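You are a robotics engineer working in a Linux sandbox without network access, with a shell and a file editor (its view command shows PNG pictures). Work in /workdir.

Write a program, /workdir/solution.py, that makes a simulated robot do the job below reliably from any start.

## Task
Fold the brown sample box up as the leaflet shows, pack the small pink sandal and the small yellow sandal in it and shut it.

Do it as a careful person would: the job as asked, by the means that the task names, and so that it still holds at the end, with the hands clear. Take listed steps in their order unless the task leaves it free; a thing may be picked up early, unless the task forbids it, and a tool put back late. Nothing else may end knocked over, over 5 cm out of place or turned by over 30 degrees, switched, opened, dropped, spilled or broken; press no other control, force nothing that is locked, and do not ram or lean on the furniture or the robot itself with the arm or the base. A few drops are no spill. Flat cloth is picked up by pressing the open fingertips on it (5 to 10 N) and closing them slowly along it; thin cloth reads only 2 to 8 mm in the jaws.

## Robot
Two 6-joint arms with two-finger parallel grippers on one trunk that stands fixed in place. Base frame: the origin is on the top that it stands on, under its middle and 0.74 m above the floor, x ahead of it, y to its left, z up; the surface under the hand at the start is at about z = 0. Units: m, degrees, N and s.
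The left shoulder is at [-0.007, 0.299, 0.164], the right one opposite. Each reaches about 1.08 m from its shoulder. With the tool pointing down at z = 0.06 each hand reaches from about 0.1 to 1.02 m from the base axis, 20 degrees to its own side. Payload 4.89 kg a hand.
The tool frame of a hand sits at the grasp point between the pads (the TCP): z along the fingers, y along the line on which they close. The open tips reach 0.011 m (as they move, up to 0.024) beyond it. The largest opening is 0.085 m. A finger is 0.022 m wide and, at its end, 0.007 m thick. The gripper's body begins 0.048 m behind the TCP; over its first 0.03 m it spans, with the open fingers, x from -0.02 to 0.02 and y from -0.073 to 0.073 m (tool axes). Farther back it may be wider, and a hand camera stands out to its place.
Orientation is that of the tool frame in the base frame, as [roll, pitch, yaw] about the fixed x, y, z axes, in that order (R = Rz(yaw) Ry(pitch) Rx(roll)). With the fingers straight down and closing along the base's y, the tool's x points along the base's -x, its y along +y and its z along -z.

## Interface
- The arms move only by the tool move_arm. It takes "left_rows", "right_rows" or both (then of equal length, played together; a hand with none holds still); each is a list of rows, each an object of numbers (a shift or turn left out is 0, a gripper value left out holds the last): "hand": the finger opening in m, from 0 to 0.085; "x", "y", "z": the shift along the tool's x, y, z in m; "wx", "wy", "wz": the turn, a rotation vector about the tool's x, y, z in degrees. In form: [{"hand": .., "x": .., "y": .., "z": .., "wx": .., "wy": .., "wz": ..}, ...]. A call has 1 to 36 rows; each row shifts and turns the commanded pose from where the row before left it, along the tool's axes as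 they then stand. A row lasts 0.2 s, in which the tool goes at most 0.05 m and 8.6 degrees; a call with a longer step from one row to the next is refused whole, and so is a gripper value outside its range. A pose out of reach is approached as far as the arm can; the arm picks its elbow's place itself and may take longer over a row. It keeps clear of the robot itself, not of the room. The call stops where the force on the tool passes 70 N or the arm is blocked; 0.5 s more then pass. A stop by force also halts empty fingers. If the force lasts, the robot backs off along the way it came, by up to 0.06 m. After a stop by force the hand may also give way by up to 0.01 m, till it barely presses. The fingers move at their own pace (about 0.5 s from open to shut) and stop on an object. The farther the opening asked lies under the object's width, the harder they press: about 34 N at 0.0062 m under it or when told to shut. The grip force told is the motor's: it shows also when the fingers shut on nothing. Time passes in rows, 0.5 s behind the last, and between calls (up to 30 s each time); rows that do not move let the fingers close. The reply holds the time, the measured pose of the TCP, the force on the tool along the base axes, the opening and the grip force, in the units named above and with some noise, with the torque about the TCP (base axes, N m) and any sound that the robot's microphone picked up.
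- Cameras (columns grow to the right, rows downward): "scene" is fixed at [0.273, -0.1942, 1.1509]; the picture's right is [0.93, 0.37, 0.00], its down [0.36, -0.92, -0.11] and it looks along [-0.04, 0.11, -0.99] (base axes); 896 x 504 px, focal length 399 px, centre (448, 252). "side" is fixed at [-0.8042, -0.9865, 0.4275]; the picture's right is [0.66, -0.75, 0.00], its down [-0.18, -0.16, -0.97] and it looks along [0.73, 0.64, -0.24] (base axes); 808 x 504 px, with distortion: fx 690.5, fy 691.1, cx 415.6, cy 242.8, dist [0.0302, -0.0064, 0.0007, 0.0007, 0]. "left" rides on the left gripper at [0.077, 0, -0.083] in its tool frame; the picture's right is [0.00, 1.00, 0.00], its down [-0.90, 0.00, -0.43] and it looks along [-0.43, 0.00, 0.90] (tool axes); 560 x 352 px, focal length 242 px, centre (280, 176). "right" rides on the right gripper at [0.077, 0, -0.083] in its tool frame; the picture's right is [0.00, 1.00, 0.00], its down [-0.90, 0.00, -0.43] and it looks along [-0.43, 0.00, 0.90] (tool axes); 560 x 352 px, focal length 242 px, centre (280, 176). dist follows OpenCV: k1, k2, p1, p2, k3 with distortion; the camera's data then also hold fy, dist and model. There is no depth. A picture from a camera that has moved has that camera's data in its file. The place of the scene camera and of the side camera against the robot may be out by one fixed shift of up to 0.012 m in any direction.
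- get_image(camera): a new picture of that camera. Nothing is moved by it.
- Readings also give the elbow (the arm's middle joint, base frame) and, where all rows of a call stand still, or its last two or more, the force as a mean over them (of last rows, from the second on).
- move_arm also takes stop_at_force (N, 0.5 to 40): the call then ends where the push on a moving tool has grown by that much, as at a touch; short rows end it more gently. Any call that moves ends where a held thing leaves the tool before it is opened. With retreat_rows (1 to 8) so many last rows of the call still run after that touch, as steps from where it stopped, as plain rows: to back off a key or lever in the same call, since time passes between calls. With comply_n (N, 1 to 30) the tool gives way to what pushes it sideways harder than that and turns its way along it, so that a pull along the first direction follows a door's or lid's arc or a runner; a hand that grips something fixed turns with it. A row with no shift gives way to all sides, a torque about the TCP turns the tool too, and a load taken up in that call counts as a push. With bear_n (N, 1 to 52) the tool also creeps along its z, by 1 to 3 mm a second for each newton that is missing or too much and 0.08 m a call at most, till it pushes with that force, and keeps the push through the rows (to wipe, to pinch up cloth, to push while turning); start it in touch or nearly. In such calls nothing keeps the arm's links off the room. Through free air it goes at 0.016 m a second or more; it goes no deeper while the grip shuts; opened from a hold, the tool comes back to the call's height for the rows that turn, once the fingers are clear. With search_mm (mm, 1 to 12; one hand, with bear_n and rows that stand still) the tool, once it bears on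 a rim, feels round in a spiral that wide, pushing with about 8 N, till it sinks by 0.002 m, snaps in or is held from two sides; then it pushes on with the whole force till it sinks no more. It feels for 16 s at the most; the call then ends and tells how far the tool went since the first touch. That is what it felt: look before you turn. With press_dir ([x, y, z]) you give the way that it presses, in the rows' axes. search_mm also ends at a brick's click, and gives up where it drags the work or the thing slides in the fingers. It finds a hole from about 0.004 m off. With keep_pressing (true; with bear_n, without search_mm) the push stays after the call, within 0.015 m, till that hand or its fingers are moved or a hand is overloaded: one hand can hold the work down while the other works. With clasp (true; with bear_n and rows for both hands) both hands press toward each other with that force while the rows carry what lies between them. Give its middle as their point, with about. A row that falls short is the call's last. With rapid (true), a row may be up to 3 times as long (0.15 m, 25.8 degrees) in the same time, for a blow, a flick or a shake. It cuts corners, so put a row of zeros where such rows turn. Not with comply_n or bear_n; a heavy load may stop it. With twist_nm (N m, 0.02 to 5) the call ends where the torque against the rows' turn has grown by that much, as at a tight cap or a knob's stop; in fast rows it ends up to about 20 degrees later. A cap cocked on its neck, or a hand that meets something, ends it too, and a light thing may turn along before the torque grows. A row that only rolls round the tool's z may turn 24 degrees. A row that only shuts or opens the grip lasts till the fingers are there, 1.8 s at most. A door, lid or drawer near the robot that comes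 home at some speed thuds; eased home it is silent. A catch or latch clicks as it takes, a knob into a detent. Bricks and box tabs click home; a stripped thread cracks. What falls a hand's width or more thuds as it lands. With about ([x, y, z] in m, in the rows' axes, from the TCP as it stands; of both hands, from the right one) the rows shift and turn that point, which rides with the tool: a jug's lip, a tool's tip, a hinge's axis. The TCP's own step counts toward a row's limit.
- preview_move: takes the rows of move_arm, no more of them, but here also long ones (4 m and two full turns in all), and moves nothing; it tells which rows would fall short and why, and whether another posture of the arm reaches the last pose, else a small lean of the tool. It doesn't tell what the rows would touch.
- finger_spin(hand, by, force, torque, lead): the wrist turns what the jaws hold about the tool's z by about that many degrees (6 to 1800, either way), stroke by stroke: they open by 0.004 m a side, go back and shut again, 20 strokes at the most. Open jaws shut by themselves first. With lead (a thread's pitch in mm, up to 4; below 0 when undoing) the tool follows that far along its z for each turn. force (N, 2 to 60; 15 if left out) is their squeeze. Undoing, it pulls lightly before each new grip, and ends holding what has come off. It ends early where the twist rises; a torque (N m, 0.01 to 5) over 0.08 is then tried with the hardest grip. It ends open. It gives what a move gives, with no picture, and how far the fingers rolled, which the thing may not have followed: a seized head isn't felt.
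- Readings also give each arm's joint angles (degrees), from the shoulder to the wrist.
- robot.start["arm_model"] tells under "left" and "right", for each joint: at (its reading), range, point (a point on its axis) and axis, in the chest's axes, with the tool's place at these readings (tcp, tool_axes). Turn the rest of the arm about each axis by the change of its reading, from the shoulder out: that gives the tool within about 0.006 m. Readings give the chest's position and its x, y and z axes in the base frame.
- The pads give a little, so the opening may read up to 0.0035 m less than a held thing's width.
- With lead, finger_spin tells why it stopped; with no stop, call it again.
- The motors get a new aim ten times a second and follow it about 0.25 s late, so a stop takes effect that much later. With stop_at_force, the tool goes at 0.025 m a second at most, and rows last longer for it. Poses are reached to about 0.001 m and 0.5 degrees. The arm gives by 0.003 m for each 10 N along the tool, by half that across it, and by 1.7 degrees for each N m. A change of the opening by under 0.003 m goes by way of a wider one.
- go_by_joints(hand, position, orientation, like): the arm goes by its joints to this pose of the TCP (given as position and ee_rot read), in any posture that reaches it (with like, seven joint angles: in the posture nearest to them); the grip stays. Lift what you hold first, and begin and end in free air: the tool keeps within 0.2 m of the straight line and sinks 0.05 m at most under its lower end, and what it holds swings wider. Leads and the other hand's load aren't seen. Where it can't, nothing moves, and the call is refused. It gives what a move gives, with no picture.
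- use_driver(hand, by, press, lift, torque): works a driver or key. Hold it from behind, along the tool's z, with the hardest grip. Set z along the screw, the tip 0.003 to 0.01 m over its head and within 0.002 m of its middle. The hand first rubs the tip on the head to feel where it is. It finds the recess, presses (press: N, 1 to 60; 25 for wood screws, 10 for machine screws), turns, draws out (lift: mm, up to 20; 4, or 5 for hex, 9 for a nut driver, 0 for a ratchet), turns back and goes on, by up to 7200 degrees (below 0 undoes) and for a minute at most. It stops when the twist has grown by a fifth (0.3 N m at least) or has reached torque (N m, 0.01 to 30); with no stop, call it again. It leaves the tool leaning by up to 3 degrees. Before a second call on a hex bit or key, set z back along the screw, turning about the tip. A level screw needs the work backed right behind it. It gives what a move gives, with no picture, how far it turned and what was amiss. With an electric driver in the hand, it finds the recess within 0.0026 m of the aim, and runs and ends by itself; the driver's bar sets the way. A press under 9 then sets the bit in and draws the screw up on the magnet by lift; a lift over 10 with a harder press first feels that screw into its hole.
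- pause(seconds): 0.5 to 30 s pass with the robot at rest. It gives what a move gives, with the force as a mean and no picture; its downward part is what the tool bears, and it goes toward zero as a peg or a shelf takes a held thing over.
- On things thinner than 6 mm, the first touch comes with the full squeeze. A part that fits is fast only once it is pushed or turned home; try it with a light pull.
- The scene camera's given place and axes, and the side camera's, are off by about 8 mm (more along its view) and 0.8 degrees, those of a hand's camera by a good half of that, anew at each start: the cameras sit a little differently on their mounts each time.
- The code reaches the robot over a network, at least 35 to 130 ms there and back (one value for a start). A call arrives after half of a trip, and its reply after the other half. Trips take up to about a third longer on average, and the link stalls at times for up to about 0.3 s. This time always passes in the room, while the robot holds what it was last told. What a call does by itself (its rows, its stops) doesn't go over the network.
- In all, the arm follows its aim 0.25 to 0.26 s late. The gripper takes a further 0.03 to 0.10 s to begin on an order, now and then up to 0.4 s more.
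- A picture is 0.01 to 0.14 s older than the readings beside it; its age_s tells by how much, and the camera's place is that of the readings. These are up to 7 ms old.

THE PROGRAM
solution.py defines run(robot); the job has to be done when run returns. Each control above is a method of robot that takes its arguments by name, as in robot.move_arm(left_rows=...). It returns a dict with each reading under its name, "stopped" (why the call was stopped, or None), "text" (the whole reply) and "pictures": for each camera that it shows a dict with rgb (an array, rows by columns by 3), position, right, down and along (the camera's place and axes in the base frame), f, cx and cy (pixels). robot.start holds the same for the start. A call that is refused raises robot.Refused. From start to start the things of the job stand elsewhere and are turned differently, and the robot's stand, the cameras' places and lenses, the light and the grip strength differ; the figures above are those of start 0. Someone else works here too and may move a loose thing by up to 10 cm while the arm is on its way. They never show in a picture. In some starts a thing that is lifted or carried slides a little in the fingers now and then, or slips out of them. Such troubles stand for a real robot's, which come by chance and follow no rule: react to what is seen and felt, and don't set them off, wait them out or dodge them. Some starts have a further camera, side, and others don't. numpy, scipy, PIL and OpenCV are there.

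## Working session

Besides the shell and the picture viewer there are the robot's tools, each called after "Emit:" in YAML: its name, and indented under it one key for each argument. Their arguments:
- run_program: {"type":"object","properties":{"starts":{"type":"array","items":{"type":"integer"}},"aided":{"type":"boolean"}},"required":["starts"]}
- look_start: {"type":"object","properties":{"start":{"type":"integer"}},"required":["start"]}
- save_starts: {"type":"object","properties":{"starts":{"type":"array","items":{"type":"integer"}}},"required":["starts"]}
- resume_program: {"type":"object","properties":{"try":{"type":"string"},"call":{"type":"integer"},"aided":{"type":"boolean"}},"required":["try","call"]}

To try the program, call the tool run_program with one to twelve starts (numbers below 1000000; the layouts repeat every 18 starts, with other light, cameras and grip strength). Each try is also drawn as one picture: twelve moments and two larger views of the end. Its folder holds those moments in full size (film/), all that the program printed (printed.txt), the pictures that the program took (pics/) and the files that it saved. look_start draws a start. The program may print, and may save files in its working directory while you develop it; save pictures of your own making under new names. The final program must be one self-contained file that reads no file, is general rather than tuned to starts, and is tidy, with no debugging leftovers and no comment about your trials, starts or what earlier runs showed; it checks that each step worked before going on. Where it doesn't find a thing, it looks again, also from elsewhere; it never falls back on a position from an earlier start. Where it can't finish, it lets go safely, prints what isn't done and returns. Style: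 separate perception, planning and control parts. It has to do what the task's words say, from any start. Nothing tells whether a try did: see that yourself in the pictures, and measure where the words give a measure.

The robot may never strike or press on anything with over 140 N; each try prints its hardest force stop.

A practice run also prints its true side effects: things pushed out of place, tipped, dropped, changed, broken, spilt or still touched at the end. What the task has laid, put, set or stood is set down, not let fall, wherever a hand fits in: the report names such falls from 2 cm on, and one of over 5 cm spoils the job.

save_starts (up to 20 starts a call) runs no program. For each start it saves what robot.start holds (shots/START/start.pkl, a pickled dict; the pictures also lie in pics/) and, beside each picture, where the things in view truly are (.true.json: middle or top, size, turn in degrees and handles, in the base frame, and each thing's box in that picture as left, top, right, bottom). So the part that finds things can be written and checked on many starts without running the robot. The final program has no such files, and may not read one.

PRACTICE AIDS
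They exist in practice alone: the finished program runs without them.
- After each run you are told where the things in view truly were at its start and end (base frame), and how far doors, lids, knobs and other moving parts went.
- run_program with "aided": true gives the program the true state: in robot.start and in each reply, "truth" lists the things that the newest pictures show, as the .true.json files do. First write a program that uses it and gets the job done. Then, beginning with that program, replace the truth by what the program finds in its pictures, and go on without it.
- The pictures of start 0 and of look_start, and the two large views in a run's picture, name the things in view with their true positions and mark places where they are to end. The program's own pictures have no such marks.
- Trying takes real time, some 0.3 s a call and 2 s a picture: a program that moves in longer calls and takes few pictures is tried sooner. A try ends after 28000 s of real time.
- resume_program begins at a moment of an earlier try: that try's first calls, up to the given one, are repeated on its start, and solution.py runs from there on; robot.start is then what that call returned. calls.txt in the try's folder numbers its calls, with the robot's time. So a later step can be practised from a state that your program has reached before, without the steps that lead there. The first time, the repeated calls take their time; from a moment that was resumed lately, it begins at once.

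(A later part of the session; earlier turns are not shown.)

```bash
cd /workdir; cat src/a_vision.py src/b_kin.py
```

```text
# ----------------------------------------------------------------------------------------------
# Perception
# ----------------------------------------------------------------------------------------------

CAMERAS = ("scene", "left", "right")
MOUNT_DOUBT = np.array([[0.009] * 3 + [0.9] * 3 + [0.3], *[[0.004] * 3 + [0.5] * 3 + [0.4]] * 2])
WORK_AREA = (vec(-0.06, -0.45), vec(0.42, 0.38))


def lookup(image, pixels):
    """The image's values at the pixels; zero beyond its border."""
    flat = pixels.astype(np.float32).reshape(len(pixels), -1, 2)
    return cv2.remap(image, flat, None, cv2.INTER_LINEAR).reshape(pixels.shape[:-1])


class View:
    """A picture, sorted by colour, with its camera. The mount holds that camera's shift, turn and edge bias."""

    def __init__(self, name, picture, mounts):
        self.camera, self.mounts = CAMERAS.index(name), mounts
        self.position = vec(*picture["position"])
        self.axes = frame(vec(*picture["along"]), vec(*picture["right"]))
        self.focal, self.centre = picture["f"], vec(picture["cx"], picture["cy"]) - 0.5
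        rgb = cv2.GaussianBlur(np.asarray(picture["rgb"], np.float32), (0, 0), 0.8) + 4
        self.red, self.blue = (np.log(rgb[..., i] / rgb[..., 1]) for i in (0, 2))
        self.light = rgb[..., 1]
        self.card = self.where((self.red > 0.06) & (self.red < 0.5) & (self.blue < -0.16) & (self.blue > -0.7))
        self.green = self.where((self.red < -0.13) & (self.blue < -0.02))

    def where(self, condition):
        return (condition & (self.light > 22)).astype(np.float32)

    def in_camera(self, points, mounts=None):
        mount = (self.mounts if mounts is None else mounts)[self.camera]
        return ((points - self.position) @ self.axes - mount[:3]) @ Rotation.from_rotvec(mount[3:6], degrees=True).as_matrix()

    def pixels(self, points, mounts=None):
        local = self.in_camera(points, mounts)
        return self.centre + self.focal * local[..., :2] / np.maximum(local[..., 2:], 0.02)


def outline(view, frames):
    """Points along the box's outline in the view: their panel, place in the blank, pixel and outward direction."""
    hulls, samples = [], []
    for panel, (slab, axes, origin) in enumerate(zip(SLABS, *frames)):
        corners = view.pixels(slab @ axes.T + origin)
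        first = cv2.convexHull(corners.astype(np.float32), returnPoints=False).ravel()
        second = np.roll(first, -1)
        edges = corners[second] - corners[first]
        lengths = np.hypot(*edges.T) + 1e-9
        normals = edges[:, ::-1] * vec(1, -1) / lengths[:, None]
        hulls.append((normals, dots(normals, corners[first])))
        for a, b, length, normal in zip(slab[first], slab[second], lengths, normals):
            count = int(min(length / 4, np.linalg.norm(b - a) / 0.005))
            samples += [(panel, *(a + (b - a) * (i + 0.5) / count), *normal) for i in range(count)]
    samples = np.array(samples)
    panels, spots, normals = samples[:, 0].astype(int), samples[:, 1:4], samples[:, 4:]
    points = placed(frames, panels, spots)
    pixels = view.pixels(points)
    probes = pixels + vec(0, 4, -2.5)[:, None, None] * normals
    apart = np.min([(probes @ sides.T - offsets).max(-1) for sides, offsets in hulls], 0)
    kept = (apart[0] > -0.05) & (apart[1] > 2.5) & (apart[2] < -0.5) & (view.in_camera(points)[:, 2] > 0.05)
    kept &= ((pixels > 0) & (pixels < view.light.shape[::-1])).all(1)
    return panels[kept], spots[kept], pixels[kept], normals[kept]


def placed(frames, panels, spots):
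    return np.einsum("nij,nj->ni", frames[0][panels], spots) + frames[1][panels]


def card_edges(view, pixels, normals, reach):
    """How far out from each pixel the card gives way to the green ground; not a number where that isn't seen."""
    offsets = np.arange(-reach - 3, reach + 4.0)
    line = pixels[:, None] + offsets[:, None] * normals[:, None]
    red, card, green = lookup(view.red, line) + 0.05, lookup(view.card, line) > 0.7, lookup(view.green, line) > 0.7
    before, after = red[:, 3:-4], red[:, 4:-3]
    found = (before > 0) & (after <= 0) & (card[:, 1:-6] | card[:, :-7]) & (green[:, 6:-1] | green[:, 7:])
    places = np.where(found, offsets[3:-4] + before / np.maximum(before - after, 1e-6), np.inf)
    nearest = places[np.arange(len(places)), np.argmin(np.abs(places), 1)]
    return np.where(np.isfinite(nearest), nearest, np.nan)


class Fit:
    """The box's place and crease angles that make its outline agree with the views.

    The state holds x, y, the turn and the creases' angles, and with calibrate also the cameras' mounts."""

    def __init__(self, views, expected, doubt, calibrate=False):
        self.views, self.size, mounts = views, len(expected), views[0].mounts
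        self.expected = np.concatenate([expected, 0 * mounts.ravel()]) if calibrate else np.array(expected)
        self.doubt = np.concatenate([doubt, MOUNT_DOUBT.ravel()]) if calibrate else np.array(doubt)
        self.state = np.concatenate([expected, mounts.ravel()]) if calibrate else np.array(expected)
        self.spread = self.doubt

    @property
    def box(self):
        return Box(*self.state[:3])

    @property
    def angles(self):
        return dict(zip(CREASES, self.state[3:]))

    def frames(self, state):
        return panel_frames(Box(*state[:3]), state[3:self.size])

    def mounts(self, state):
        return state[self.size:].reshape(3, -1) if len(state) > self.size else self.views[0].mounts

    def matches(self, reach):
        for view in self.views:
            panels, spots, pixels, normals = outline(view, self.frames(self.state))
            if len(panels):
                pixel = np.median(view.in_camera(placed(self.frames(self.state), panels, spots))[:, 2]) / view.focal
                span = int(np.clip(reach / pixel, 3, 25))
                out = card_edges(view, pixels, normals, span)
                seen = ~np.isnan(out)
                yield view, panels[seen], spots[seen], (pixels + out[:, None] * normals)[seen], normals[seen], span

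    def misses(self, state, matches):
        frames, mounts = self.frames(state), self.mounts(state)
        return np.concatenate([np.zeros(0)] + [
            dots(view.pixels(placed(frames, panels, spots), mounts) - pixels, normals) + mounts[view.camera, 6]
            for view, panels, spots, pixels, normals, _ in matches])

    def refine(self, *reaches):
        """Finds the edges within each reach of the outline in turn, and moves the outline onto them."""
        for reach in reaches:
            matches = list(self.matches(reach))
            misses = self.misses(self.state, matches)
            slopes = np.column_stack([(self.misses(self.state + 0.01 * step, matches) - misses) / 0.01
                                      for step in np.diag(self.doubt)])
            spans = np.concatenate([np.zeros(0)] + [np.full(len(match[1]), match[-1]) for match in matches])
            offset, change = (self.state - self.expected) / self.doubt, np.zeros(len(self.state))
            for share in (1.0, 0.5, 0.3, 0.2, 0.2):
                weights = 0.3 / (1 + ((misses + slopes @ change) / (share * spans)) ** 2) ** 2
                covariance = np.linalg.inv(slopes.T * weights @ slopes + np.eye(len(change)))
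                change = -covariance @ (slopes.T @ (weights * misses) + offset)
            self.state = self.state + change * self.doubt
            self.spread = np.sqrt(np.diag(covariance)) * self.doubt
            self.views[0].mounts[:] = self.mounts(self.state)
        self.agreed, self.denied = self.votes()
        return self

    def votes(self):
        """For each panel, at how many points of its outline the views bear it out, and at how many they don't."""
        agreed, denied = np.zeros((2, len(PANELS)))
        for view in self.views:
            panels, _, pixels, normals = outline(view, self.frames(self.state))
            if len(panels):
                met = np.abs(card_edges(view, pixels, normals, 3)) < 2
                wrong = (lookup(view.green, pixels - 2.5 * normals) > 0.7) | (lookup(view.card, pixels + 3 * normals) > 0.7)
                agreed += np.bincount(panels[met], minlength=len(PANELS))
                denied += np.bincount(panels[wrong & ~met], minlength=len(PANELS))
        return agreed, denied

    @property
    def merit(self):
        return self.agreed.sum() - self.denied.sum()

    @property
    def sound(self):
        return self.agreed.sum() > max(40, 5 * self.denied.sum()) and (self.spread[:3] < (0.0012, 0.0012, 0.6)).all()


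def best_place(layers, low, high, angles, cell):
    """The place between low and high, and the turn, at which a pattern meets the most evidence.

    Each layer has points of the pattern, their weights, and a function that gives the evidence at places in the room."""
    margin = math.ceil(max(np.hypot(*points[:, :2].T).max() for points, _, _ in layers) / cell) + 1
    nx, ny = np.ceil((high - low) / cell).astype(int) + 1
    grid = np.stack(np.meshgrid(low[0] + cell * np.arange(-margin, nx + margin),
                                low[1] + cell * np.arange(-margin, ny + margin), [0.0], indexing="ij"), -1)[:, :, 0]
    terms = []
    for points, weights, evidence in layers:
        maps = {height: evidence(grid + height * UP) for height in set(points[:, 2])}
        terms += [maps[height] * np.float32(weight) for height, weight in zip(points[:, 2], weights + np.zeros(len(points)))]
    points, best = np.concatenate([layer[0] for layer in layers]), (-np.inf,)
    for angle in angles:
        total = np.zeros((nx, ny), np.float32)
        for term, (i, j, _) in zip(terms, np.rint(points @ turn(UP, angle).T / cell).astype(int) + margin):
            total += term[i:i + nx, j:j + ny]
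        i, j = np.unravel_index(np.argmax(total), total.shape)
        best = max(best, (total[i, j], low[0] + cell * i, low[1] + cell * j, angle))
    return best


def search_box(views, angles, low, high, turns):
    """Roughly where the box lies: card on its panels and none round it."""
    frames, inside, around = panel_frames(Box(0, 0, 0), angles), [], []
    shadows = [cv2.convexHull((slab @ axes.T + origin)[:, :2].astype(np.float32)) for slab, axes, origin in zip(SLABS, *frames)]
    for panel, axes, origin in zip(PANELS.values(), *frames):
        corners = np.array([(*corner, CARD) for corner in panel[3]]) @ axes.T + origin
        for a, b in zip(corners, np.roll(corners, -1, 0)):
            out = unit(cross(b - a, axes[:, 2]))
            out *= np.sign(out @ (a - corners.mean(0)))
            for share in np.arange(0.008, np.linalg.norm(b - a), 0.02):
                point = a + share * unit(b - a)
                free = [far for far in (0.008, 0.025) if all(
                    cv2.pointPolygonTest(shadow, tuple((point + far * out)[:2]), True) < -0.004 for shadow in shadows)]
                around += [point + far * out for far in free]
                inside += [point - far * out for far in free or (0.01,)]
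    points = np.array(inside + around)
    points[:, 2] = np.round(points[:, 2] / 0.02) * 0.02

    def evidence(places):
        return sum(lookup(view.card - view.green, view.pixels(places)) for view in views)

    return best_place([(points, np.repeat([1.0, -1.0], [len(inside), len(around)]), evidence)], low, high, turns, 0.006)[1:]
# ----------------------------------------------------------------------------------------------
# Planning: arm kinematics and clearances
# ----------------------------------------------------------------------------------------------

MIRROR = {"right": vec(1, 1, 1), "left": vec(1, -1, 1)}
SHOULDER = vec(0.06, -0.42, 0.164)
JOINT_RANGE = np.array([[-170, 170], [-95, 112], [2, 164], [-66, 273], [-170, 170], [-175, 175]], float)
UPPER_ARM, FOREARM, WRIST_OFFSET, WRIST_LINK, TOOL_LENGTH = 0.425, 0.392, 0.134, 0.1, 0.242
RADII = vec(0.082, 0.06, 0.05, 0.055, 0.038, 0.04, 0.04, 0.04,
            0.042, 0.024, *[0.011, 0.011, 0.018, 0.018, 0.014, 0.014], *[0.006] * 4)
FOREARM_LINK, HAND_LINK, PAD_LINK = 4, 8, 16
POLE = (np.array([[(0, 0, 0), (0, 0, 0.04)], [(0.03, 0, 0.085), (-0.1, 0, 0.085)], [(-0.01, 0, 0.09), (-0.16, 0, 1.0)]]),
        vec(0.05, 0.035, 0.02))


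def tip_reach(opening):
    """How far the fingertips stand out beyond the grasp point."""
    return np.sqrt(0.0575 ** 2 - (opening / 2 - 0.0057) ** 2) - 0.033


def dots(a, b):
    return (a * b).sum(-1)


def level(angles):
    return np.stack([np.cos(angles), np.sin(angles), 0 * angles], -1)


def inverse_kinematics(hand, positions, axes):
    """The joint angles for each of the tool poses; not a number where a pose is out of reach."""
    m = MIRROR[hand]
    z, x = axes[..., 2] * m, axes[..., 0] * m
    wrist = positions * m - TOOL_LENGTH * z - SHOULDER
    with np.errstate(invalid="ignore"):
        pan = np.arctan2(wrist[..., 1], wrist[..., 0]) - np.arcsin(WRIST_OFFSET / np.hypot(wrist[..., 0], wrist[..., 1]))
        ahead, aside = level(pan), level(pan + np.pi / 2)
        link = np.cross(z, aside)
        size = np.sqrt(dots(link, link))
        link /= np.where(size < 0.2, np.nan, size)[..., None]
        root = wrist - WRIST_LINK * link
        r, h = dots(root, ahead), root[..., 2]
        elbow = np.arccos((r * r + h * h - UPPER_ARM ** 2 - FOREARM ** 2) / (2 * UPPER_ARM * FOREARM))
        lift = np.arctan2(r, h) - np.arctan2(FOREARM * np.sin(elbow), UPPER_ARM + FOREARM * np.cos(elbow))
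        q = np.degrees(np.stack([pan, lift, elbow, lift + elbow - np.arctan2(-link[..., 2], dots(link, ahead)),
                                 np.arccos(dots(z, aside)), np.arctan2(dots(np.cross(x, link), z), -dots(link, x))], -1))
        q[..., 3] = (q[..., 3] + 66) % 360 - 66
    return q


def forward_kinematics(hand, q):
    """The tool's place and axes, and the two ends of each arm link, for each set of joint angles."""
    m, q = MIRROR[hand], np.radians(q)
    ahead, aside = level(q[..., 0]), level(q[..., 0] + np.pi / 2)
    lift, elbow, bend, tilt, roll = (q[..., i, None] for i in range(1, 6))
    upper = np.sin(lift) * ahead + np.cos(lift) * UP
    fore = np.sin(lift + elbow) * ahead + np.cos(lift + elbow) * UP
    link = np.cos(lift + elbow - bend) * ahead - np.sin(lift + elbow - bend) * UP
    z = np.cos(tilt) * aside + np.sin(tilt) * np.cross(aside, link)
    x = -np.cos(roll) * link - np.sin(roll) * np.cross(z, link)
    shoulder = SHOULDER + 0 * aside
    hub = shoulder + 0.138 * aside
    joint = shoulder + 0.007 * aside + UPPER_ARM * upper
    first = joint + FOREARM * fore
    second = first + (WRIST_OFFSET - 0.007) * aside
    wrist = second + WRIST_LINK * link
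    links = np.array([(shoulder - 0.16 * UP, shoulder - 0.01 * UP), (hub - 0.1 * aside, hub + 0.02 * aside),
                      (hub, hub + 0.4 * upper), (joint + 0.02 * aside, joint + 0.14 * aside),
                      (joint + 0.01 * fore, first), (first - 0.02 * aside, first + 0.12 * aside),
                      (second - 0.01 * link, second + 0.11 * link), (wrist - 0.02 * z, wrist + 0.06 * z)])
    return ((wrist + TOOL_LENGTH * z) * m, np.stack([x * m, np.cross(z * m, x * m), z * m], -1),
            np.moveaxis(links, (0, 1), (-3, -2)) * m)


def hand_links(opening):
    """The gripper's body, camera, knuckles and pads in the tool frame."""
    t, half, o = tip_reach(opening), opening / 2, 0 * opening
    links = [((o, o, o - 0.15), (o, o, o - 0.1)), ((o + 0.08, o - 0.008, o - 0.09), (o + 0.08, o + 0.008, o - 0.09))]
    links += [((o, s * (half + 0.022), t - 0.052), (o, s * (0.052 + opening * 0.12), -0.065 - opening / 4)) for s in (1, -1)]
    links += [((o, s * (half + 0.008), t - 0.05), (o, o + s * 0.013, o - 0.077)) for s in (1, -1)]
    links += [((o, s * (half + 0.012), t - 0.045), (o, s * (half + 0.02), t - 0.052)) for s in (1, -1)]
    links += [((o + x, s * (half + 0.004), t - 0.005), (o + x, s * (half + 0.008), t - 0.04))
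              for s in (1, -1) for x in (-0.006, 0.006)]
    return np.moveaxis(np.array(links), (0, 1, 2), (-3, -2, -1))


def capsule_gap(first, second):
    """The least distance between two sets of capsules, each as (pairs of ends, radii)."""
    a, b = first[0][..., 0, :], second[0][..., 0, :]
    u, v = first[0][..., 1, :] - a, second[0][..., 1, :] - b
    bt, vt = b.swapaxes(-1, -2), v.swapaxes(-1, -2)
    uu, uv, vv = dots(u, u)[..., None] + 1e-12, u @ vt, dots(v, v)[..., None, :] + 1e-12
    uw, vw = dots(u, a)[..., None] - u @ bt, a @ vt - dots(v, b)[..., None, :]
    ww = dots(a, a)[..., None] + dots(b, b)[..., None, :] - 2 * a @ bt
    s = np.clip((uv * vw - vv * uw) / np.maximum(uu * vv - uv * uv, 1e-14), 0, 1)
    t = np.clip((uv * s + vw) / vv, 0, 1)
    s = np.clip((uv * t - uw) / uu, 0, 1)
    apart = np.sqrt(np.abs(ww + s * (s * uu + 2 * uw - 2 * t * uv) + t * (t * vv - 2 * vw)))
    return (apart - first[1][:, None] - second[1]).min((-1, -2))


class Postures:
    """One arm at an array of joint angles, as capsules."""

    def __init__(self, hand, q, openings):
        self.hand, self.reached = hand, ~np.isnan(q).any(-1)
        self.q, self.openings = np.nan_to_num(q), openings + np.zeros(q.shape[:-1])
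        self.positions, self.axes, arm = forward_kinematics(hand, self.q)
        gripper = hand_links(self.openings) @ self.axes.swapaxes(-1, -2)[..., None, :, :]
        self.links = np.concatenate([arm, gripper + self.positions[..., None, None, :]], -3)

    @classmethod
    def along(cls, hand, *paths):
        """The postures at the tool poses of paths that are all of one length."""
        positions, axes, openings = (np.array([[pose[i] for pose in path] for path in paths]) for i in range(3))
        return cls(hand, inverse_kinematics(hand, positions, axes), openings)

    def __getitem__(self, index):
        return Postures(self.hand, self.q[index], self.openings[index])

    def part(self, first=0, last=None):
        return self.links[..., first:last, :, :], RADII[first:last]

    def lowest(self, first, last=None):
        return (self.links[..., first:last, :, 2].min(-1) - RADII[first:last]).min(-1)

    def own_margin(self):
        """What is to spare toward the joint limits, the table, the pole and the arm itself."""
        joints = np.minimum(self.q - JOINT_RANGE[:, 0], JOINT_RANGE[:, 1] - self.q).min(-1)
        beyond = self.part(FOREARM_LINK + 1, PAD_LINK)
        return np.where(self.reached, np.min([
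            (joints - 3) * 0.003, self.lowest(FOREARM_LINK, HAND_LINK + 2) - 0.01, capsule_gap(self.part(1), POLE),
            capsule_gap(beyond, self.part(0, 1)) - 0.025, capsule_gap(beyond, self.part(1, 3)) - 0.045,
            capsule_gap(self.part(HAND_LINK, PAD_LINK), self.part(FOREARM_LINK, FOREARM_LINK + 1)) - 0.045], 0), -1.0)

    def margin_to(self, other):
        """What is to spare toward the other arm in all of its postures."""
        gaps = []
        for own, others, least in (((0, HAND_LINK), (0, PAD_LINK - 4), 0.042), ((HAND_LINK, PAD_LINK - 4), (0, HAND_LINK), 0.042),
                                   ((HAND_LINK, PAD_LINK - 4), (HAND_LINK, PAD_LINK - 4), 0.025)):
            ends, radii = other.part(*others)
            ends = ends.reshape(-1, 2, 3)
            gaps.append(capsule_gap(self.part(*own), (ends, np.resize(radii, len(ends)))) - least)
        return np.min(gaps, 0)
```

```bash
cd /workdir; cat src/c_plan.py src/d_view.py
```

```text
# ----------------------------------------------------------------------------------------------
# Planning: the room, the box and free paths
# ----------------------------------------------------------------------------------------------

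def standing_parts(box, folded):
    """The box's raised panels as capsules."""
    lines = []
    for side in (1, -1):
        if ("side", side) in folded:
            lines.append((side * HALF_U, -EAR_V, side * HALF_U, EAR_V))
            for end in (1, -1):
                angle = 82 if ("ear", side, end) in folded else -41
                lines.append((side * HALF_U, end * EAR_V,
                              side * (HALF_U - EAR * sind(angle)), end * (EAR_V + EAR * cosd(angle))))
    if "front" in folded:
        lines.append((-HALF_U, EAR_V, HALF_U, EAR_V))
    tall = len(lines)
    if "back" not in folded:
        lines += [(side * WING_U, LID_V - 0.03, side * WING_U, FLAP_V + 0.015) for side in (1, -1) if ("wing", side) in folded]
        if "flap" in folded:
            lines.append((-0.085, FLAP_V - 0.012, 0.085, FLAP_V - 0.012))
    ends = np.array([(box.at(*line[:2], z), box.at(*line[2:], z)) for i, line in enumerate(lines)
                     for z in (0.02, 0.04, 0.056 if i < tall else 0.048)])
    return (ends, np.full(len(ends), CARD / 2)) if lines else None


class Room:
    """What stands round the work place, as capsules and the leaflet's slope."""

    def __init__(self):
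        self.heaps = (np.array([[(0.43, -0.02, 0.01), (0.43, 0.03, 0.01)], [(0.13, -0.72, -0.04), (0.13, -0.72, -0.04)],
                                [(0.34, -0.62, -0.03), (0.6, -0.62, -0.03)]]), vec(0.115, 0.15, 0.11))
        self.leaflet_x = 0.49
        self.walls = self.lid = None

    def margin(self, postures, walls=False):
        ends, radii = postures.part(FOREARM_LINK)
        x, y, z = np.moveaxis(ends, -1, 0)
        leaflet = np.max([(self.leaflet_x + 0.7 * z - x) / 1.22, z - 0.27, -0.55 - y, y + 0.05], axis=0)
        margins = [postures.own_margin(), (leaflet.min(-1) - radii).min(-1), capsule_gap((ends, radii), self.heaps)]
        if walls and self.walls:
            margins.append(capsule_gap((ends, radii), self.walls))
        if walls and self.lid:
            margins.append(capsule_gap(postures.part(), self.lid))
        return np.min(margins, 0)

    def path_margins(self, postures, walls=False):
        """The least margin along each path; a jump of the wrist counts as a failure."""
        jumps = (np.abs(np.diff(postures.q, axis=-2)) > 120).any((-1, -2))
        return np.where(jumps, -1.0, self.margin(postures, walls).min(-1))


def free_path(start, goal, margin):
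    """Joint angles from start to goal along which margin(q) doesn't get worse than at the ends."""
    least = min(0.0, *margin(np.array([start, goal]))) - 0.002

    def reach(a, b):
        shares = steps(0, 1, 2.5 / max(2.5, np.abs(b - a).max()))
        blocked = margin(a + (b - a) * shares[:, None]) < least
        return np.argmax(blocked) / len(shares) if blocked.any() else 1.0

    if reach(start, goal) == 1.0:
        return [start, goal]
    rng = np.random.default_rng(1)
    low = np.maximum(np.minimum(start, goal) - vec(35, 35, 45, 45, 30, 40), JOINT_RANGE[:, 0])
    high = np.minimum(np.maximum(start, goal) + vec(35, 35, 45, 45, 30, 40), JOINT_RANGE[:, 1])
    low[4], high[4] = max(low[4], 20), min(high[4], 160)
    weight = vec(1, 1, 1, 0.5, 0.5, 0.2)
    trees = [([start], [-1]), ([goal], [-1])]

    def grow(tree, target):
        near = int(np.argmin(np.abs((np.array(tree[0]) - target) * weight).sum(1)))
        share = reach(tree[0][near], target)
        if share > 0:
            tree[0].append(tree[0][near] + (target - tree[0][near]) * (share if share == 1.0 else 0.8 * share))
            tree[1].append(near)
        return share

    def branch(tree):
        nodes, i = [], len(tree[0]) - 1
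        while i >= 0:
            nodes.append(tree[0][i])
            i = tree[1][i]
        return nodes

    for count in range(400):
        first, second = trees[count % 2], trees[1 - count % 2]
        if grow(first, rng.uniform(low, high)) > 0 and grow(second, first[0][-1]) == 1.0:
            path = branch(trees[0])[::-1] + branch(trees[1])[1:]
            for _ in range(40):
                if len(path) < 3:
                    break
                i = int(rng.integers(len(path) - 2))
                j = int(rng.integers(i + 1, len(path) - 1))
                a = path[i] + (path[i + 1] - path[i]) * rng.uniform() ** 2
                b = path[j + 1] + (path[j] - path[j + 1]) * rng.uniform() ** 2
                if reach(path[i], path[j + 1]) == 1.0:
                    path = path[:i + 1] + path[j + 1:]
                elif reach(a, b) == 1.0:
                    path = path[:i + 1] + [a, b] + path[j + 1:]
            return path
    return None


def tip_pose(tip, axes, opening=0.0):
    """The tool pose that has the middle between the fingertips at tip."""
    return tip - tip_reach(opening) * axes[:, 2], axes, opening


def opened(pose, opening):
    return pose[0], pose[1], opening


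def backed(pose, distance):
    return pose[0] - distance * pose[1][:, 2], pose[1], pose[2]


def raised(pose, height):
    return pose[0] + height * UP, pose[1], pose[2]


LEANING = [(lean, pointing_down(yaw, lean, toward)) for lean in (0, 17, 34)
           for toward in (range(0, 360, 45) if lean else (0,)) for yaw in range(0, 360, 45)]
TIPS, ENOUGH = vec(0.011, 0.007, 0), 0.016


def scores(room, postures, costs, walls=False):
    return np.minimum(room.path_margins(postures, walls), 0.03) - costs


def touching(spot, normal, axes):
    """The pose in which the closed fingertips touch a surface at the spot."""
    return tip_pose(spot + axes @ (TIPS * np.clip(20 * normal @ axes, -1, 1)), axes)


def pins(spots, cost=0.0):
    """The ways (cost, pose) to press the fingertips down on one of the spots."""
    return [(cost + lean * 1e-4, touching(spot, UP, axes)) for spot in spots for lean, axes in LEANING]


def pressing_poses(room, hand, holds):
    """Those of the holds that the hand can take: poses, postures and scores."""
    costs, poses = zip(*holds)
    postures = Postures.along(hand, *[(pose, backed(pose, 0.07)) for pose in poses])
    own = scores(room, postures, vec(*costs), True)
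    kept = np.flatnonzero(own > -0.005)
    return [poses[i] for i in kept], postures[kept, 0], own[kept]


def plan_pair(room, options, pinned=None):
    """The best of the options (cost, path, holds, detail): one hand follows the path while the other takes
    a hold, for all of the path or for as many poses as pinned tells."""
    options, best, presses = list(options), (-0.005, None), {}
    costs = vec(*[option[0] for option in options])
    postures = {hand: Postures.along(hand, *[option[1] for option in options]) for hand in HANDS}
    ranked = sorted(((own, hand, i) for hand in HANDS for i, own in enumerate(scores(room, postures[hand], costs))),
                    reverse=True)
    for own, hand, i in ranked:
        if own <= best[0] or best[0] >= ENOUGH:
            break
        _, _, holds, detail = options[i]
        if (hand, id(holds)) not in presses:
            presses[hand, id(holds)] = pressing_poses(room, OTHER[hand], holds)
        poses, holder, margins = presses[hand, id(holds)]
        if poses:
            margins = np.minimum(margins, holder.margin_to(postures[hand][i, :pinned]))
            if margins.max() > best[0]:
                best = (min(own, margins.max()), (hand, poses[np.argmax(margins)], detail))
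    return best


def plan_alone(room, options, other, hands=HANDS):
    """The best of the options (cost, path) for one hand; other tells where the second hand stands."""
    options, best = list(options), (-0.005, None)
    for hand in hands:
        postures = Postures.along(hand, *[path for _, path in options])
        margins = np.minimum(scores(room, postures, vec(*[cost for cost, _ in options])),
                             postures.margin_to(Postures.along(OTHER[hand], [other[OTHER[hand]]])).min(-1))
        if margins.max() > best[0]:
            best = (margins.max(), (hand, options[np.argmax(margins)][1]))
    return best

# ----------------------------------------------------------------------------------------------
# Planning: looks and moves of the whole box
# ----------------------------------------------------------------------------------------------

HAND_CAMERA, SIGHT = vec(0.077, 0, -0.083), unit(vec(-0.22, 0, 0.97))


def viewpoints(target, distance, yaws, leans=(0, 20)):
    """Tool poses from which the hand's camera sees the target above the fingers."""
    for rank, yaw in enumerate(yaws):
        for lean in leans:
            for toward in range(0, 360, 45) if lean else (0,):
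                axes = pointing_down(yaw, lean, toward)
                yield rank * 0.002 + lean * 2e-4, [(target - axes @ (distance * SIGHT + HAND_CAMERA), axes, 0.0)]


def stages(box, goal, loops=0):
    """The box's places on its way to the goal, with as many small loops as are asked for."""
    swing, shift = wrap(goal.angle - box.angle), goal.origin - box.origin
    count = max(1, math.ceil(abs(swing) / 7), math.ceil(np.linalg.norm(shift) / 0.02), 8 * loops)
    ahead = azimuth(shift)
    return [Box(*(box.origin + shift * share + 0.014 * (heading(ahead) - heading(ahead + 360 * loops * share)))[:2],
                box.angle + swing * share) for share in np.linspace(0, 1, count + 1)[1:]]


def drag_paths(box, goal):
    """Open fingertips slide the flat blank; it follows their turn only while it slides."""
    loops = math.ceil(max(0, abs(wrap(goal.angle - box.angle)) * 0.004 - np.linalg.norm(goal.origin - box.origin) - 0.01) / 0.088)
    places = [box, *stages(box, goal, loops)]
    for u, v in ((0, 0), (0.035, 0), (0, 0.035), (0.035, 0.035)):
        for yaw in range(0, 360, 45):
            path = [tip_pose(place.at(u, v, CARD), pointing_down(place.angle + yaw), 0.085) for place in places]
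            yield math.hypot(u, v) * 0.3, [raised(path[0], 0.08), *path]


def carry_paths(box, goal, sides):
    """The box is slid to the goal by a side wall."""
    for side in sides:
        for along in (0.0, 0.03, -0.03):
            for camera in (1, -1):
                crease = side_crease(box, side)
                held = crease.grasp(90, along, camera, 0.0)
                start = (held[0] + 0.016 * crease.out, held[1], 0.07)
                yield abs(along) * 0.05, [backed(start, 0.06), start, (*held[:2], 0.035), held] + [
                    side_crease(stage, side).grasp(90, along, camera, 0.0) for stage in stages(box, goal)]
```

```bash
cd /workdir; cat src/e_fold.py src/f_pack.py
```

```text
# ----------------------------------------------------------------------------------------------
# Planning: the folds
# ----------------------------------------------------------------------------------------------

SIDE_FOLD, EAR_FOLD, WING_FOLD, FLAP_FOLD = 174, 165, 178, 120
EAR_GRIP, GUIDE_V, FLAP_REST, TUCK_GAP, AJAR = (0.053, 0.034), 0.0745, 62, 23.5, (26, 40)
FINGER, LEDGE, RAKE = 0.0065, (0.0145, 0.009), -4


class Crease:
    """A crease that lies on the table, with the panel that hangs on it."""

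    def __init__(self, middle, out, reach):
        self.middle, self.out, self.reach = middle + CARD / 2 * UP, out, reach
        self.along = cross(UP, out)

    def ray(self, angle):
        return cosd(angle) * self.out + sind(angle) * UP

    def point(self, angle, radius, along=0.0):
        return self.middle + along * self.along + radius * self.ray(angle)

    def grasp(self, angle, along, camera, opening, radius=0.05):
        return self.point(angle, radius, along), frame(-self.ray(angle), camera * self.along), opening


def side_crease(box, side):
    return Crease(box.at(side * HALF_U, 0), side * box.u, WALL + 0.0005)


def behind(angle):
    """Where upright closed fingertips stand from the spot that they touch on a panel at that angle."""
    share = np.interp(angle, (115, 150), (1, 0))
    return FINGER + share * (LEDGE[0] - FINGER), -share * LEDGE[1]


class Stroke:
    """Closed fingertips on a flat panel: they push on its edge while it rises, then on its back."""

    def __init__(self, crease, along, yaw, lean):
        self.crease, self.along, self.lean = crease, along, lean
        self.axes = pointing_down(azimuth(crease.out) + yaw)
        self.start = self.at(crease.reach + FINGER + 0.009, 0.006, RAKE)

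    def at(self, out, up, lean=0.0, along=None):
        """The fingertips that far out from the crease and over the table."""
        crease = self.crease
        tip = crease.point(0, out, self.along if along is None else along) + (up - CARD / 2) * UP
        return tip_pose(tip, turn(crease.along, lean) @ self.axes)

    def prise(self, radius, depth):
        """The arc on which friction takes the edge along."""
        return [self.at(radius * cosd(angle) + FINGER, radius * sind(angle) - depth, RAKE)
                for angle in (3, 7, 13, 20, 28, 36, 44, 52, 60, 68)]

    def pose(self, angle):
        reach = self.crease.reach
        if angle <= 90:
            return self.at(reach * cosd(angle) + LEDGE[0] - 0.002, max(0.002, reach * sind(angle) - 0.019))
        out, up = behind(angle)
        return self.at((reach - 0.008) * cosd(angle) + out - 0.002, (reach - 0.008) * sind(angle) + up,
                       self.lean * np.interp(angle, (90, 135), (0, 1)),
                       np.interp(angle, (90, 150), (self.along, np.clip(self.along, -0.055, 0.055))))

    def arc(self, first, last, size):
        return [self.pose(angle) for angle in steps(first, last, size)]


def strokes(crease, places, last):
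    """The ways to fold a flat panel over; places tells, for each place along its edge, the ways to pin the card."""
    for along, holds in places.items():
        for lean in (0, 25):
            for yaw in (90, -90):
                stroke = Stroke(crease, along, yaw, lean)
                yield lean * 2e-4, [raised(stroke.start, 0.085), stroke.start] + stroke.arc(45, last, 45), holds, stroke


def side_strokes(box, side, last):
    crease = side_crease(box, side)
    return strokes(crease, {along: pins([crease.point(0, -depth, along) + CARD / 2 * UP for depth in (0.12, 0.15, 0.18)])
                            for along in (0.0, -0.04, 0.04, -0.07, 0.07)}, last)


def wing_strokes(box, side, last):
    holds = pins([box.at(-side * u, v, CARD) for u in (0.02, 0.06) for v in (-0.175, -0.23, -0.28)])
    holds += pins([box.at(-side * u, -0.12, CARD) for u in (-0.02, 0.02)], 0.004)
    return strokes(Crease(box.at(side * WING_U, -0.2425), side * box.u, WING), dict.fromkeys((0.0, 0.025, -0.025), holds), last)


def flap_strokes(box, last):
    holds = pins([box.at(u, v, CARD) for u in (0.0, 0.05, -0.05) for v in (-0.165, -0.195)])
    return strokes(Crease(box.at(0, FLAP_V), -box.v, FLAP), dict.fromkeys((0.0, 0.03, -0.03, 0.055, -0.055), holds), last)


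def ear_twists(box, side, end, first):
    """An ear is grasped from above and turned round its upright crease."""
    corner, out = box.at(side * HALF_U, end * EAR_V, EAR_GRIP[1]), side * box.u
    holds = pins([box.at(u, v, CARD) for u, v in ((0, 0.18), (0.08, 0.19), (-0.08, 0.19), (-side * 0.04, -end * 0.03),
                                                  (0, -0.18), (0.08, -0.22), (0.12, -0.25), (0.07, -0.335))])
    for lean in (0, 15, -15):
        for camera in (1, -1):
            path = []
            for angle in (first, *steps(first, EAR_FOLD, 20)):
                ray = cosd(angle) * end * box.v - sind(angle) * out
                axes = frame(-cosd(lean) * UP - sind(lean) * ray, camera * ray)
                path.append(tip_pose(corner + (EAR_GRIP[0] - 0.01 * sind(lean)) * ray, axes))
            yield abs(lean) * 2e-4, path[::2] + path[-1:], holds, path


def front_rolls(box):
    """The inner wall is raised and pushed on till the front wall stands; then the jaws roll it in."""
    crease = Crease(box.at(0, INNER_V - 0.002), box.v, WALL)
    holds = pins([box.at(u, v, CARD) for u in (0.0, 0.035, -0.035) for v in (-0.03, -0.05)])
    for along in (0.0, 0.02, -0.02):
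        for yaw in (90, -90):
            stroke = Stroke(crease, along, yaw, 0)
            rise, roll = [], []
            for front, hook, radius in ((0, 100, 0.036), (20, 92, 0.034), (45, 85, 0.033), (70, 80, 0.033),
                                        (88, 80, 0.035), (90, 86, 0.04)):
                fold = Crease(box.at(0, HALF_V), box.v, 0).point(front, INNER_V - 0.002 - HALF_V, along)
                tip = fold + radius * crease.ray(front + hook) + CARD / 2 * crease.ray(front + hook - 90)
                out, up = behind(front + hook)
                rise.append(tip_pose(tip + out * box.v + up * UP, stroke.axes))
            for inner, outer, z in ((0.052, 0.08, 0.068), (0.052, 0.115, 0.068), (0.052, 0.115, 0.054),
                                    (0.052, 0.09, 0.05), (0.056, 0.088, 0.04), (0.063, 0.088, 0.03),
                                    (0.072, 0.088, 0.025)):
                roll.append(tip_pose(box.at(0, (inner + outer) / 2, z) + along * crease.along, stroke.axes, outer - inner))
            path = [raised(stroke.start, 0.085), stroke.start, rise[2], rise[-1], roll[2], roll[-1]]
            yield abs(along) * 0.1, path, holds, (stroke, rise, roll)


def rim_presses(box):
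    """Closed fingertips on the rolled front wall's top."""
    for u in (0.05, -0.05, 0.065, -0.065, 0.08, -0.08):
        for lean in (0, 15, 30):
            for yaw in (0, 90, 180, 270):
                axes = pointing_down(box.angle + yaw, lean, box.angle + (0 if u > 0 else 180))
                heel = (0.011 if yaw % 180 == 0 else FINGER) * sind(lean)
                pose = tip_pose(box.at(u, EAR_V, RIM + heel), axes)
                yield lean * 1e-4 + abs(u) * 0.03, [raised(pose, 0.03), pose]


def lid_point(box, swing, along, far):
    """A point of the lid, far from its crease, when it has swung that much; the back wall goes first."""
    crease = Crease(box.at(0, -HALF_V), -box.v, 0)
    hinge = crease.point(min(90, 0.97 * swing), -LID_V - HALF_V, along)
    return hinge + far * crease.ray(swing), crease


def lid_sweep(box, first, last):
    """The room that the lid, its wings and its flap pass through, as capsules."""
    lines = []
    for swing in (first, *steps(first, last, 12)):
        corner, crease = lid_point(box, swing, 0, LID)
        middle, front = (lid_point(box, swing, 0, far)[0] for far in (0.06, 0.136))
        inward = WING * crease.ray(swing + 90)
        lines += [(point - half * box.u, point + half * box.u) for point, half in
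                  ((corner, 0.09), (corner + FLAP * crease.ray(swing + FLAP_REST), 0.078), (middle, 0.09))]
        lines += [(middle + inward + side * WING_U * box.u, front + inward + side * WING_U * box.u) for side in (1, -1)]
    return np.array(lines), np.full(len(lines), 0.004)


def lid_lifts(box):
    """The lid is taken by a wing and stood up with the back wall, so that both stay ajar."""
    holds = pins([box.at(u, v, CARD) for u in (0.0, 0.05, -0.05) for v in (0.0, 0.035)])
    for side in (1, -1):
        for first, last in ((55, 140), (55, 125), (70, 135), (90, 135)):
            for camera in (1, -1):
                path = []
                for swing in (0, *steps(0, 90, 7.5)):
                    point, crease = lid_point(box, swing, side * WING_U, 0.1)
                    lean = first + (last - first) * swing / 90
                    path.append((point + 0.033 * crease.ray(swing + 90), frame(-crease.ray(lean), camera * crease.ray(lean + 90)), 0.0))
                yield (90 - last + first) * 1e-4 + (camera < 0) * 0.004, [backed(opened(path[0], 0.04), 0.06), *path[::4]], holds, path


def straddle(box, along, axes, gap):
    """Open jaws with one fingertip behind the back wall and the other on the lid, which gapes that much."""
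    forward = axes[:, 1] * np.sign(axes[:, 1] @ box.v)
    reach = 0.085 * forward @ box.v
    front = box.at(along, reach - HALF_V - CARD / 2, RIM + (reach - CARD / 2) * sind(gap) / cosd(gap))
    return tip_pose(front - 0.0425 * forward, axes, 0.085)


def lid_pushes(box):
    """The fingers get behind the lid that is ajar and push it over, till they straddle its crease."""
    holds = pins([box.at(u, EAR_V, RIM) for u in (0.095, -0.095)])
    for along in (0.0, 0.025, -0.025, 0.05, -0.05):
        for first in (0, 15):
            for last in (35, 30):
                for camera in (1, -1):
                    path = []
                    for swing in (18, *steps(18, 135, 6.5)):
                        back = np.interp(swing, (40, 120), (first, last))
                        axes = turn(box.u, back) @ frame(-UP, camera * box.u)
                        corner, crease = lid_point(box, swing, along, LID)
                        if swing < 90 - back:
                            path.append(touching(corner + 0.03 * axes[:, 2] - 0.008 * box.v, crease.ray(-back), axes))
                        else:
                            spot = corner - np.interp(swing, (105, 135), (0.03, 0.05)) * crease.ray(swing)
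                            path.append(touching(spot + 0.004 * crease.ray(swing - 90), crease.ray(swing - 90), axes))
                    path.insert(0, (path[0][0] - 0.025 * box.v, *path[0][1:]))
                    forward = turn(box.u, last) @ box.v
                    for opening in (0.02, 0.04, 0.06, 0.085):
                        position, _, before = path[-1]
                        path.append(tip_pose(position + tip_reach(before) * axes[:, 2] - (opening - before) / 2 * forward, axes, opening))
                    tuck = straddle(box, along, axes, TUCK_GAP)
                    path += [(tuck[0] - 0.008 * box.v + 0.012 * UP, *tuck[1:]), (tuck[0] - 0.005 * box.v, *tuck[1:]), tuck]
                    yield ((35 - last) * 8e-4 + abs(along) * 0.05, [backed(path[0], 0.1), *path[::4], straddle(box, along, axes, 0)],
                           holds, (path, along))


def flap_shoves(box, along):
    """The fingers' narrow side pushes the flap's edge in over the front wall."""
    for aside in (0, 15, -15):
        for camera in (1, -1):
            start, middle, end = (
                tip_pose(box.at(along, v + TIPS[0], RIM + 0.004 + TIPS[1] * abs(sind(aside))),
                         turn(box.v, aside) @ turn(box.u, -forward) @ frame(-UP, camera * box.v))
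                for v, forward in ((0.125, 0), (0.092, 0), (GUIDE_V, 10)))
            yield abs(aside) * 1e-4 + (camera < 0) * 0.1, [raised(start, 0.05), start, middle, end]


# ----------------------------------------------------------------------------------------------
# Planning: the sandals
# ----------------------------------------------------------------------------------------------

SANDAL_LENGTH, SANDAL_WIDTH = 0.136, 0.053


class Sandal:
    """A sandal's middle and the way that its toe points."""

    def __init__(self, x, y, angle):
        self.middle, self.angle = vec(x, y, 0.0), wrap(angle)

    def spine(self):
        reach = (SANDAL_LENGTH - SANDAL_WIDTH) / 2
        return self.middle + np.linspace(-reach, reach, 7)[:, None] * heading(self.angle)

    def grasp(self, flip, lean, opening, height=0.0):
        """The jaws across the waist, their tips just over the ground."""
        axes = turn(heading(self.angle + 90), lean) @ pointing_down(self.angle + flip)
        tip = self.middle + (height + 0.002 + 0.011 * abs(sind(lean))) * UP
        return tip - tip_reach(0.04) * axes[:, 2], axes, opening


def sandal_moves(sandal, goals, height=0.0):
    for cost, goal in goals:
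        for flip in (0, 180):
            for lean in (0, 20, -20, 35, -35):
                pick, place = sandal.grasp(flip, lean, 0.07), goal.grasp(flip, lean, 0.06, height)
                yield cost + abs(lean) * 2e-4, [raised(pick, 0.12), pick, raised(place, 0.12), place]
```

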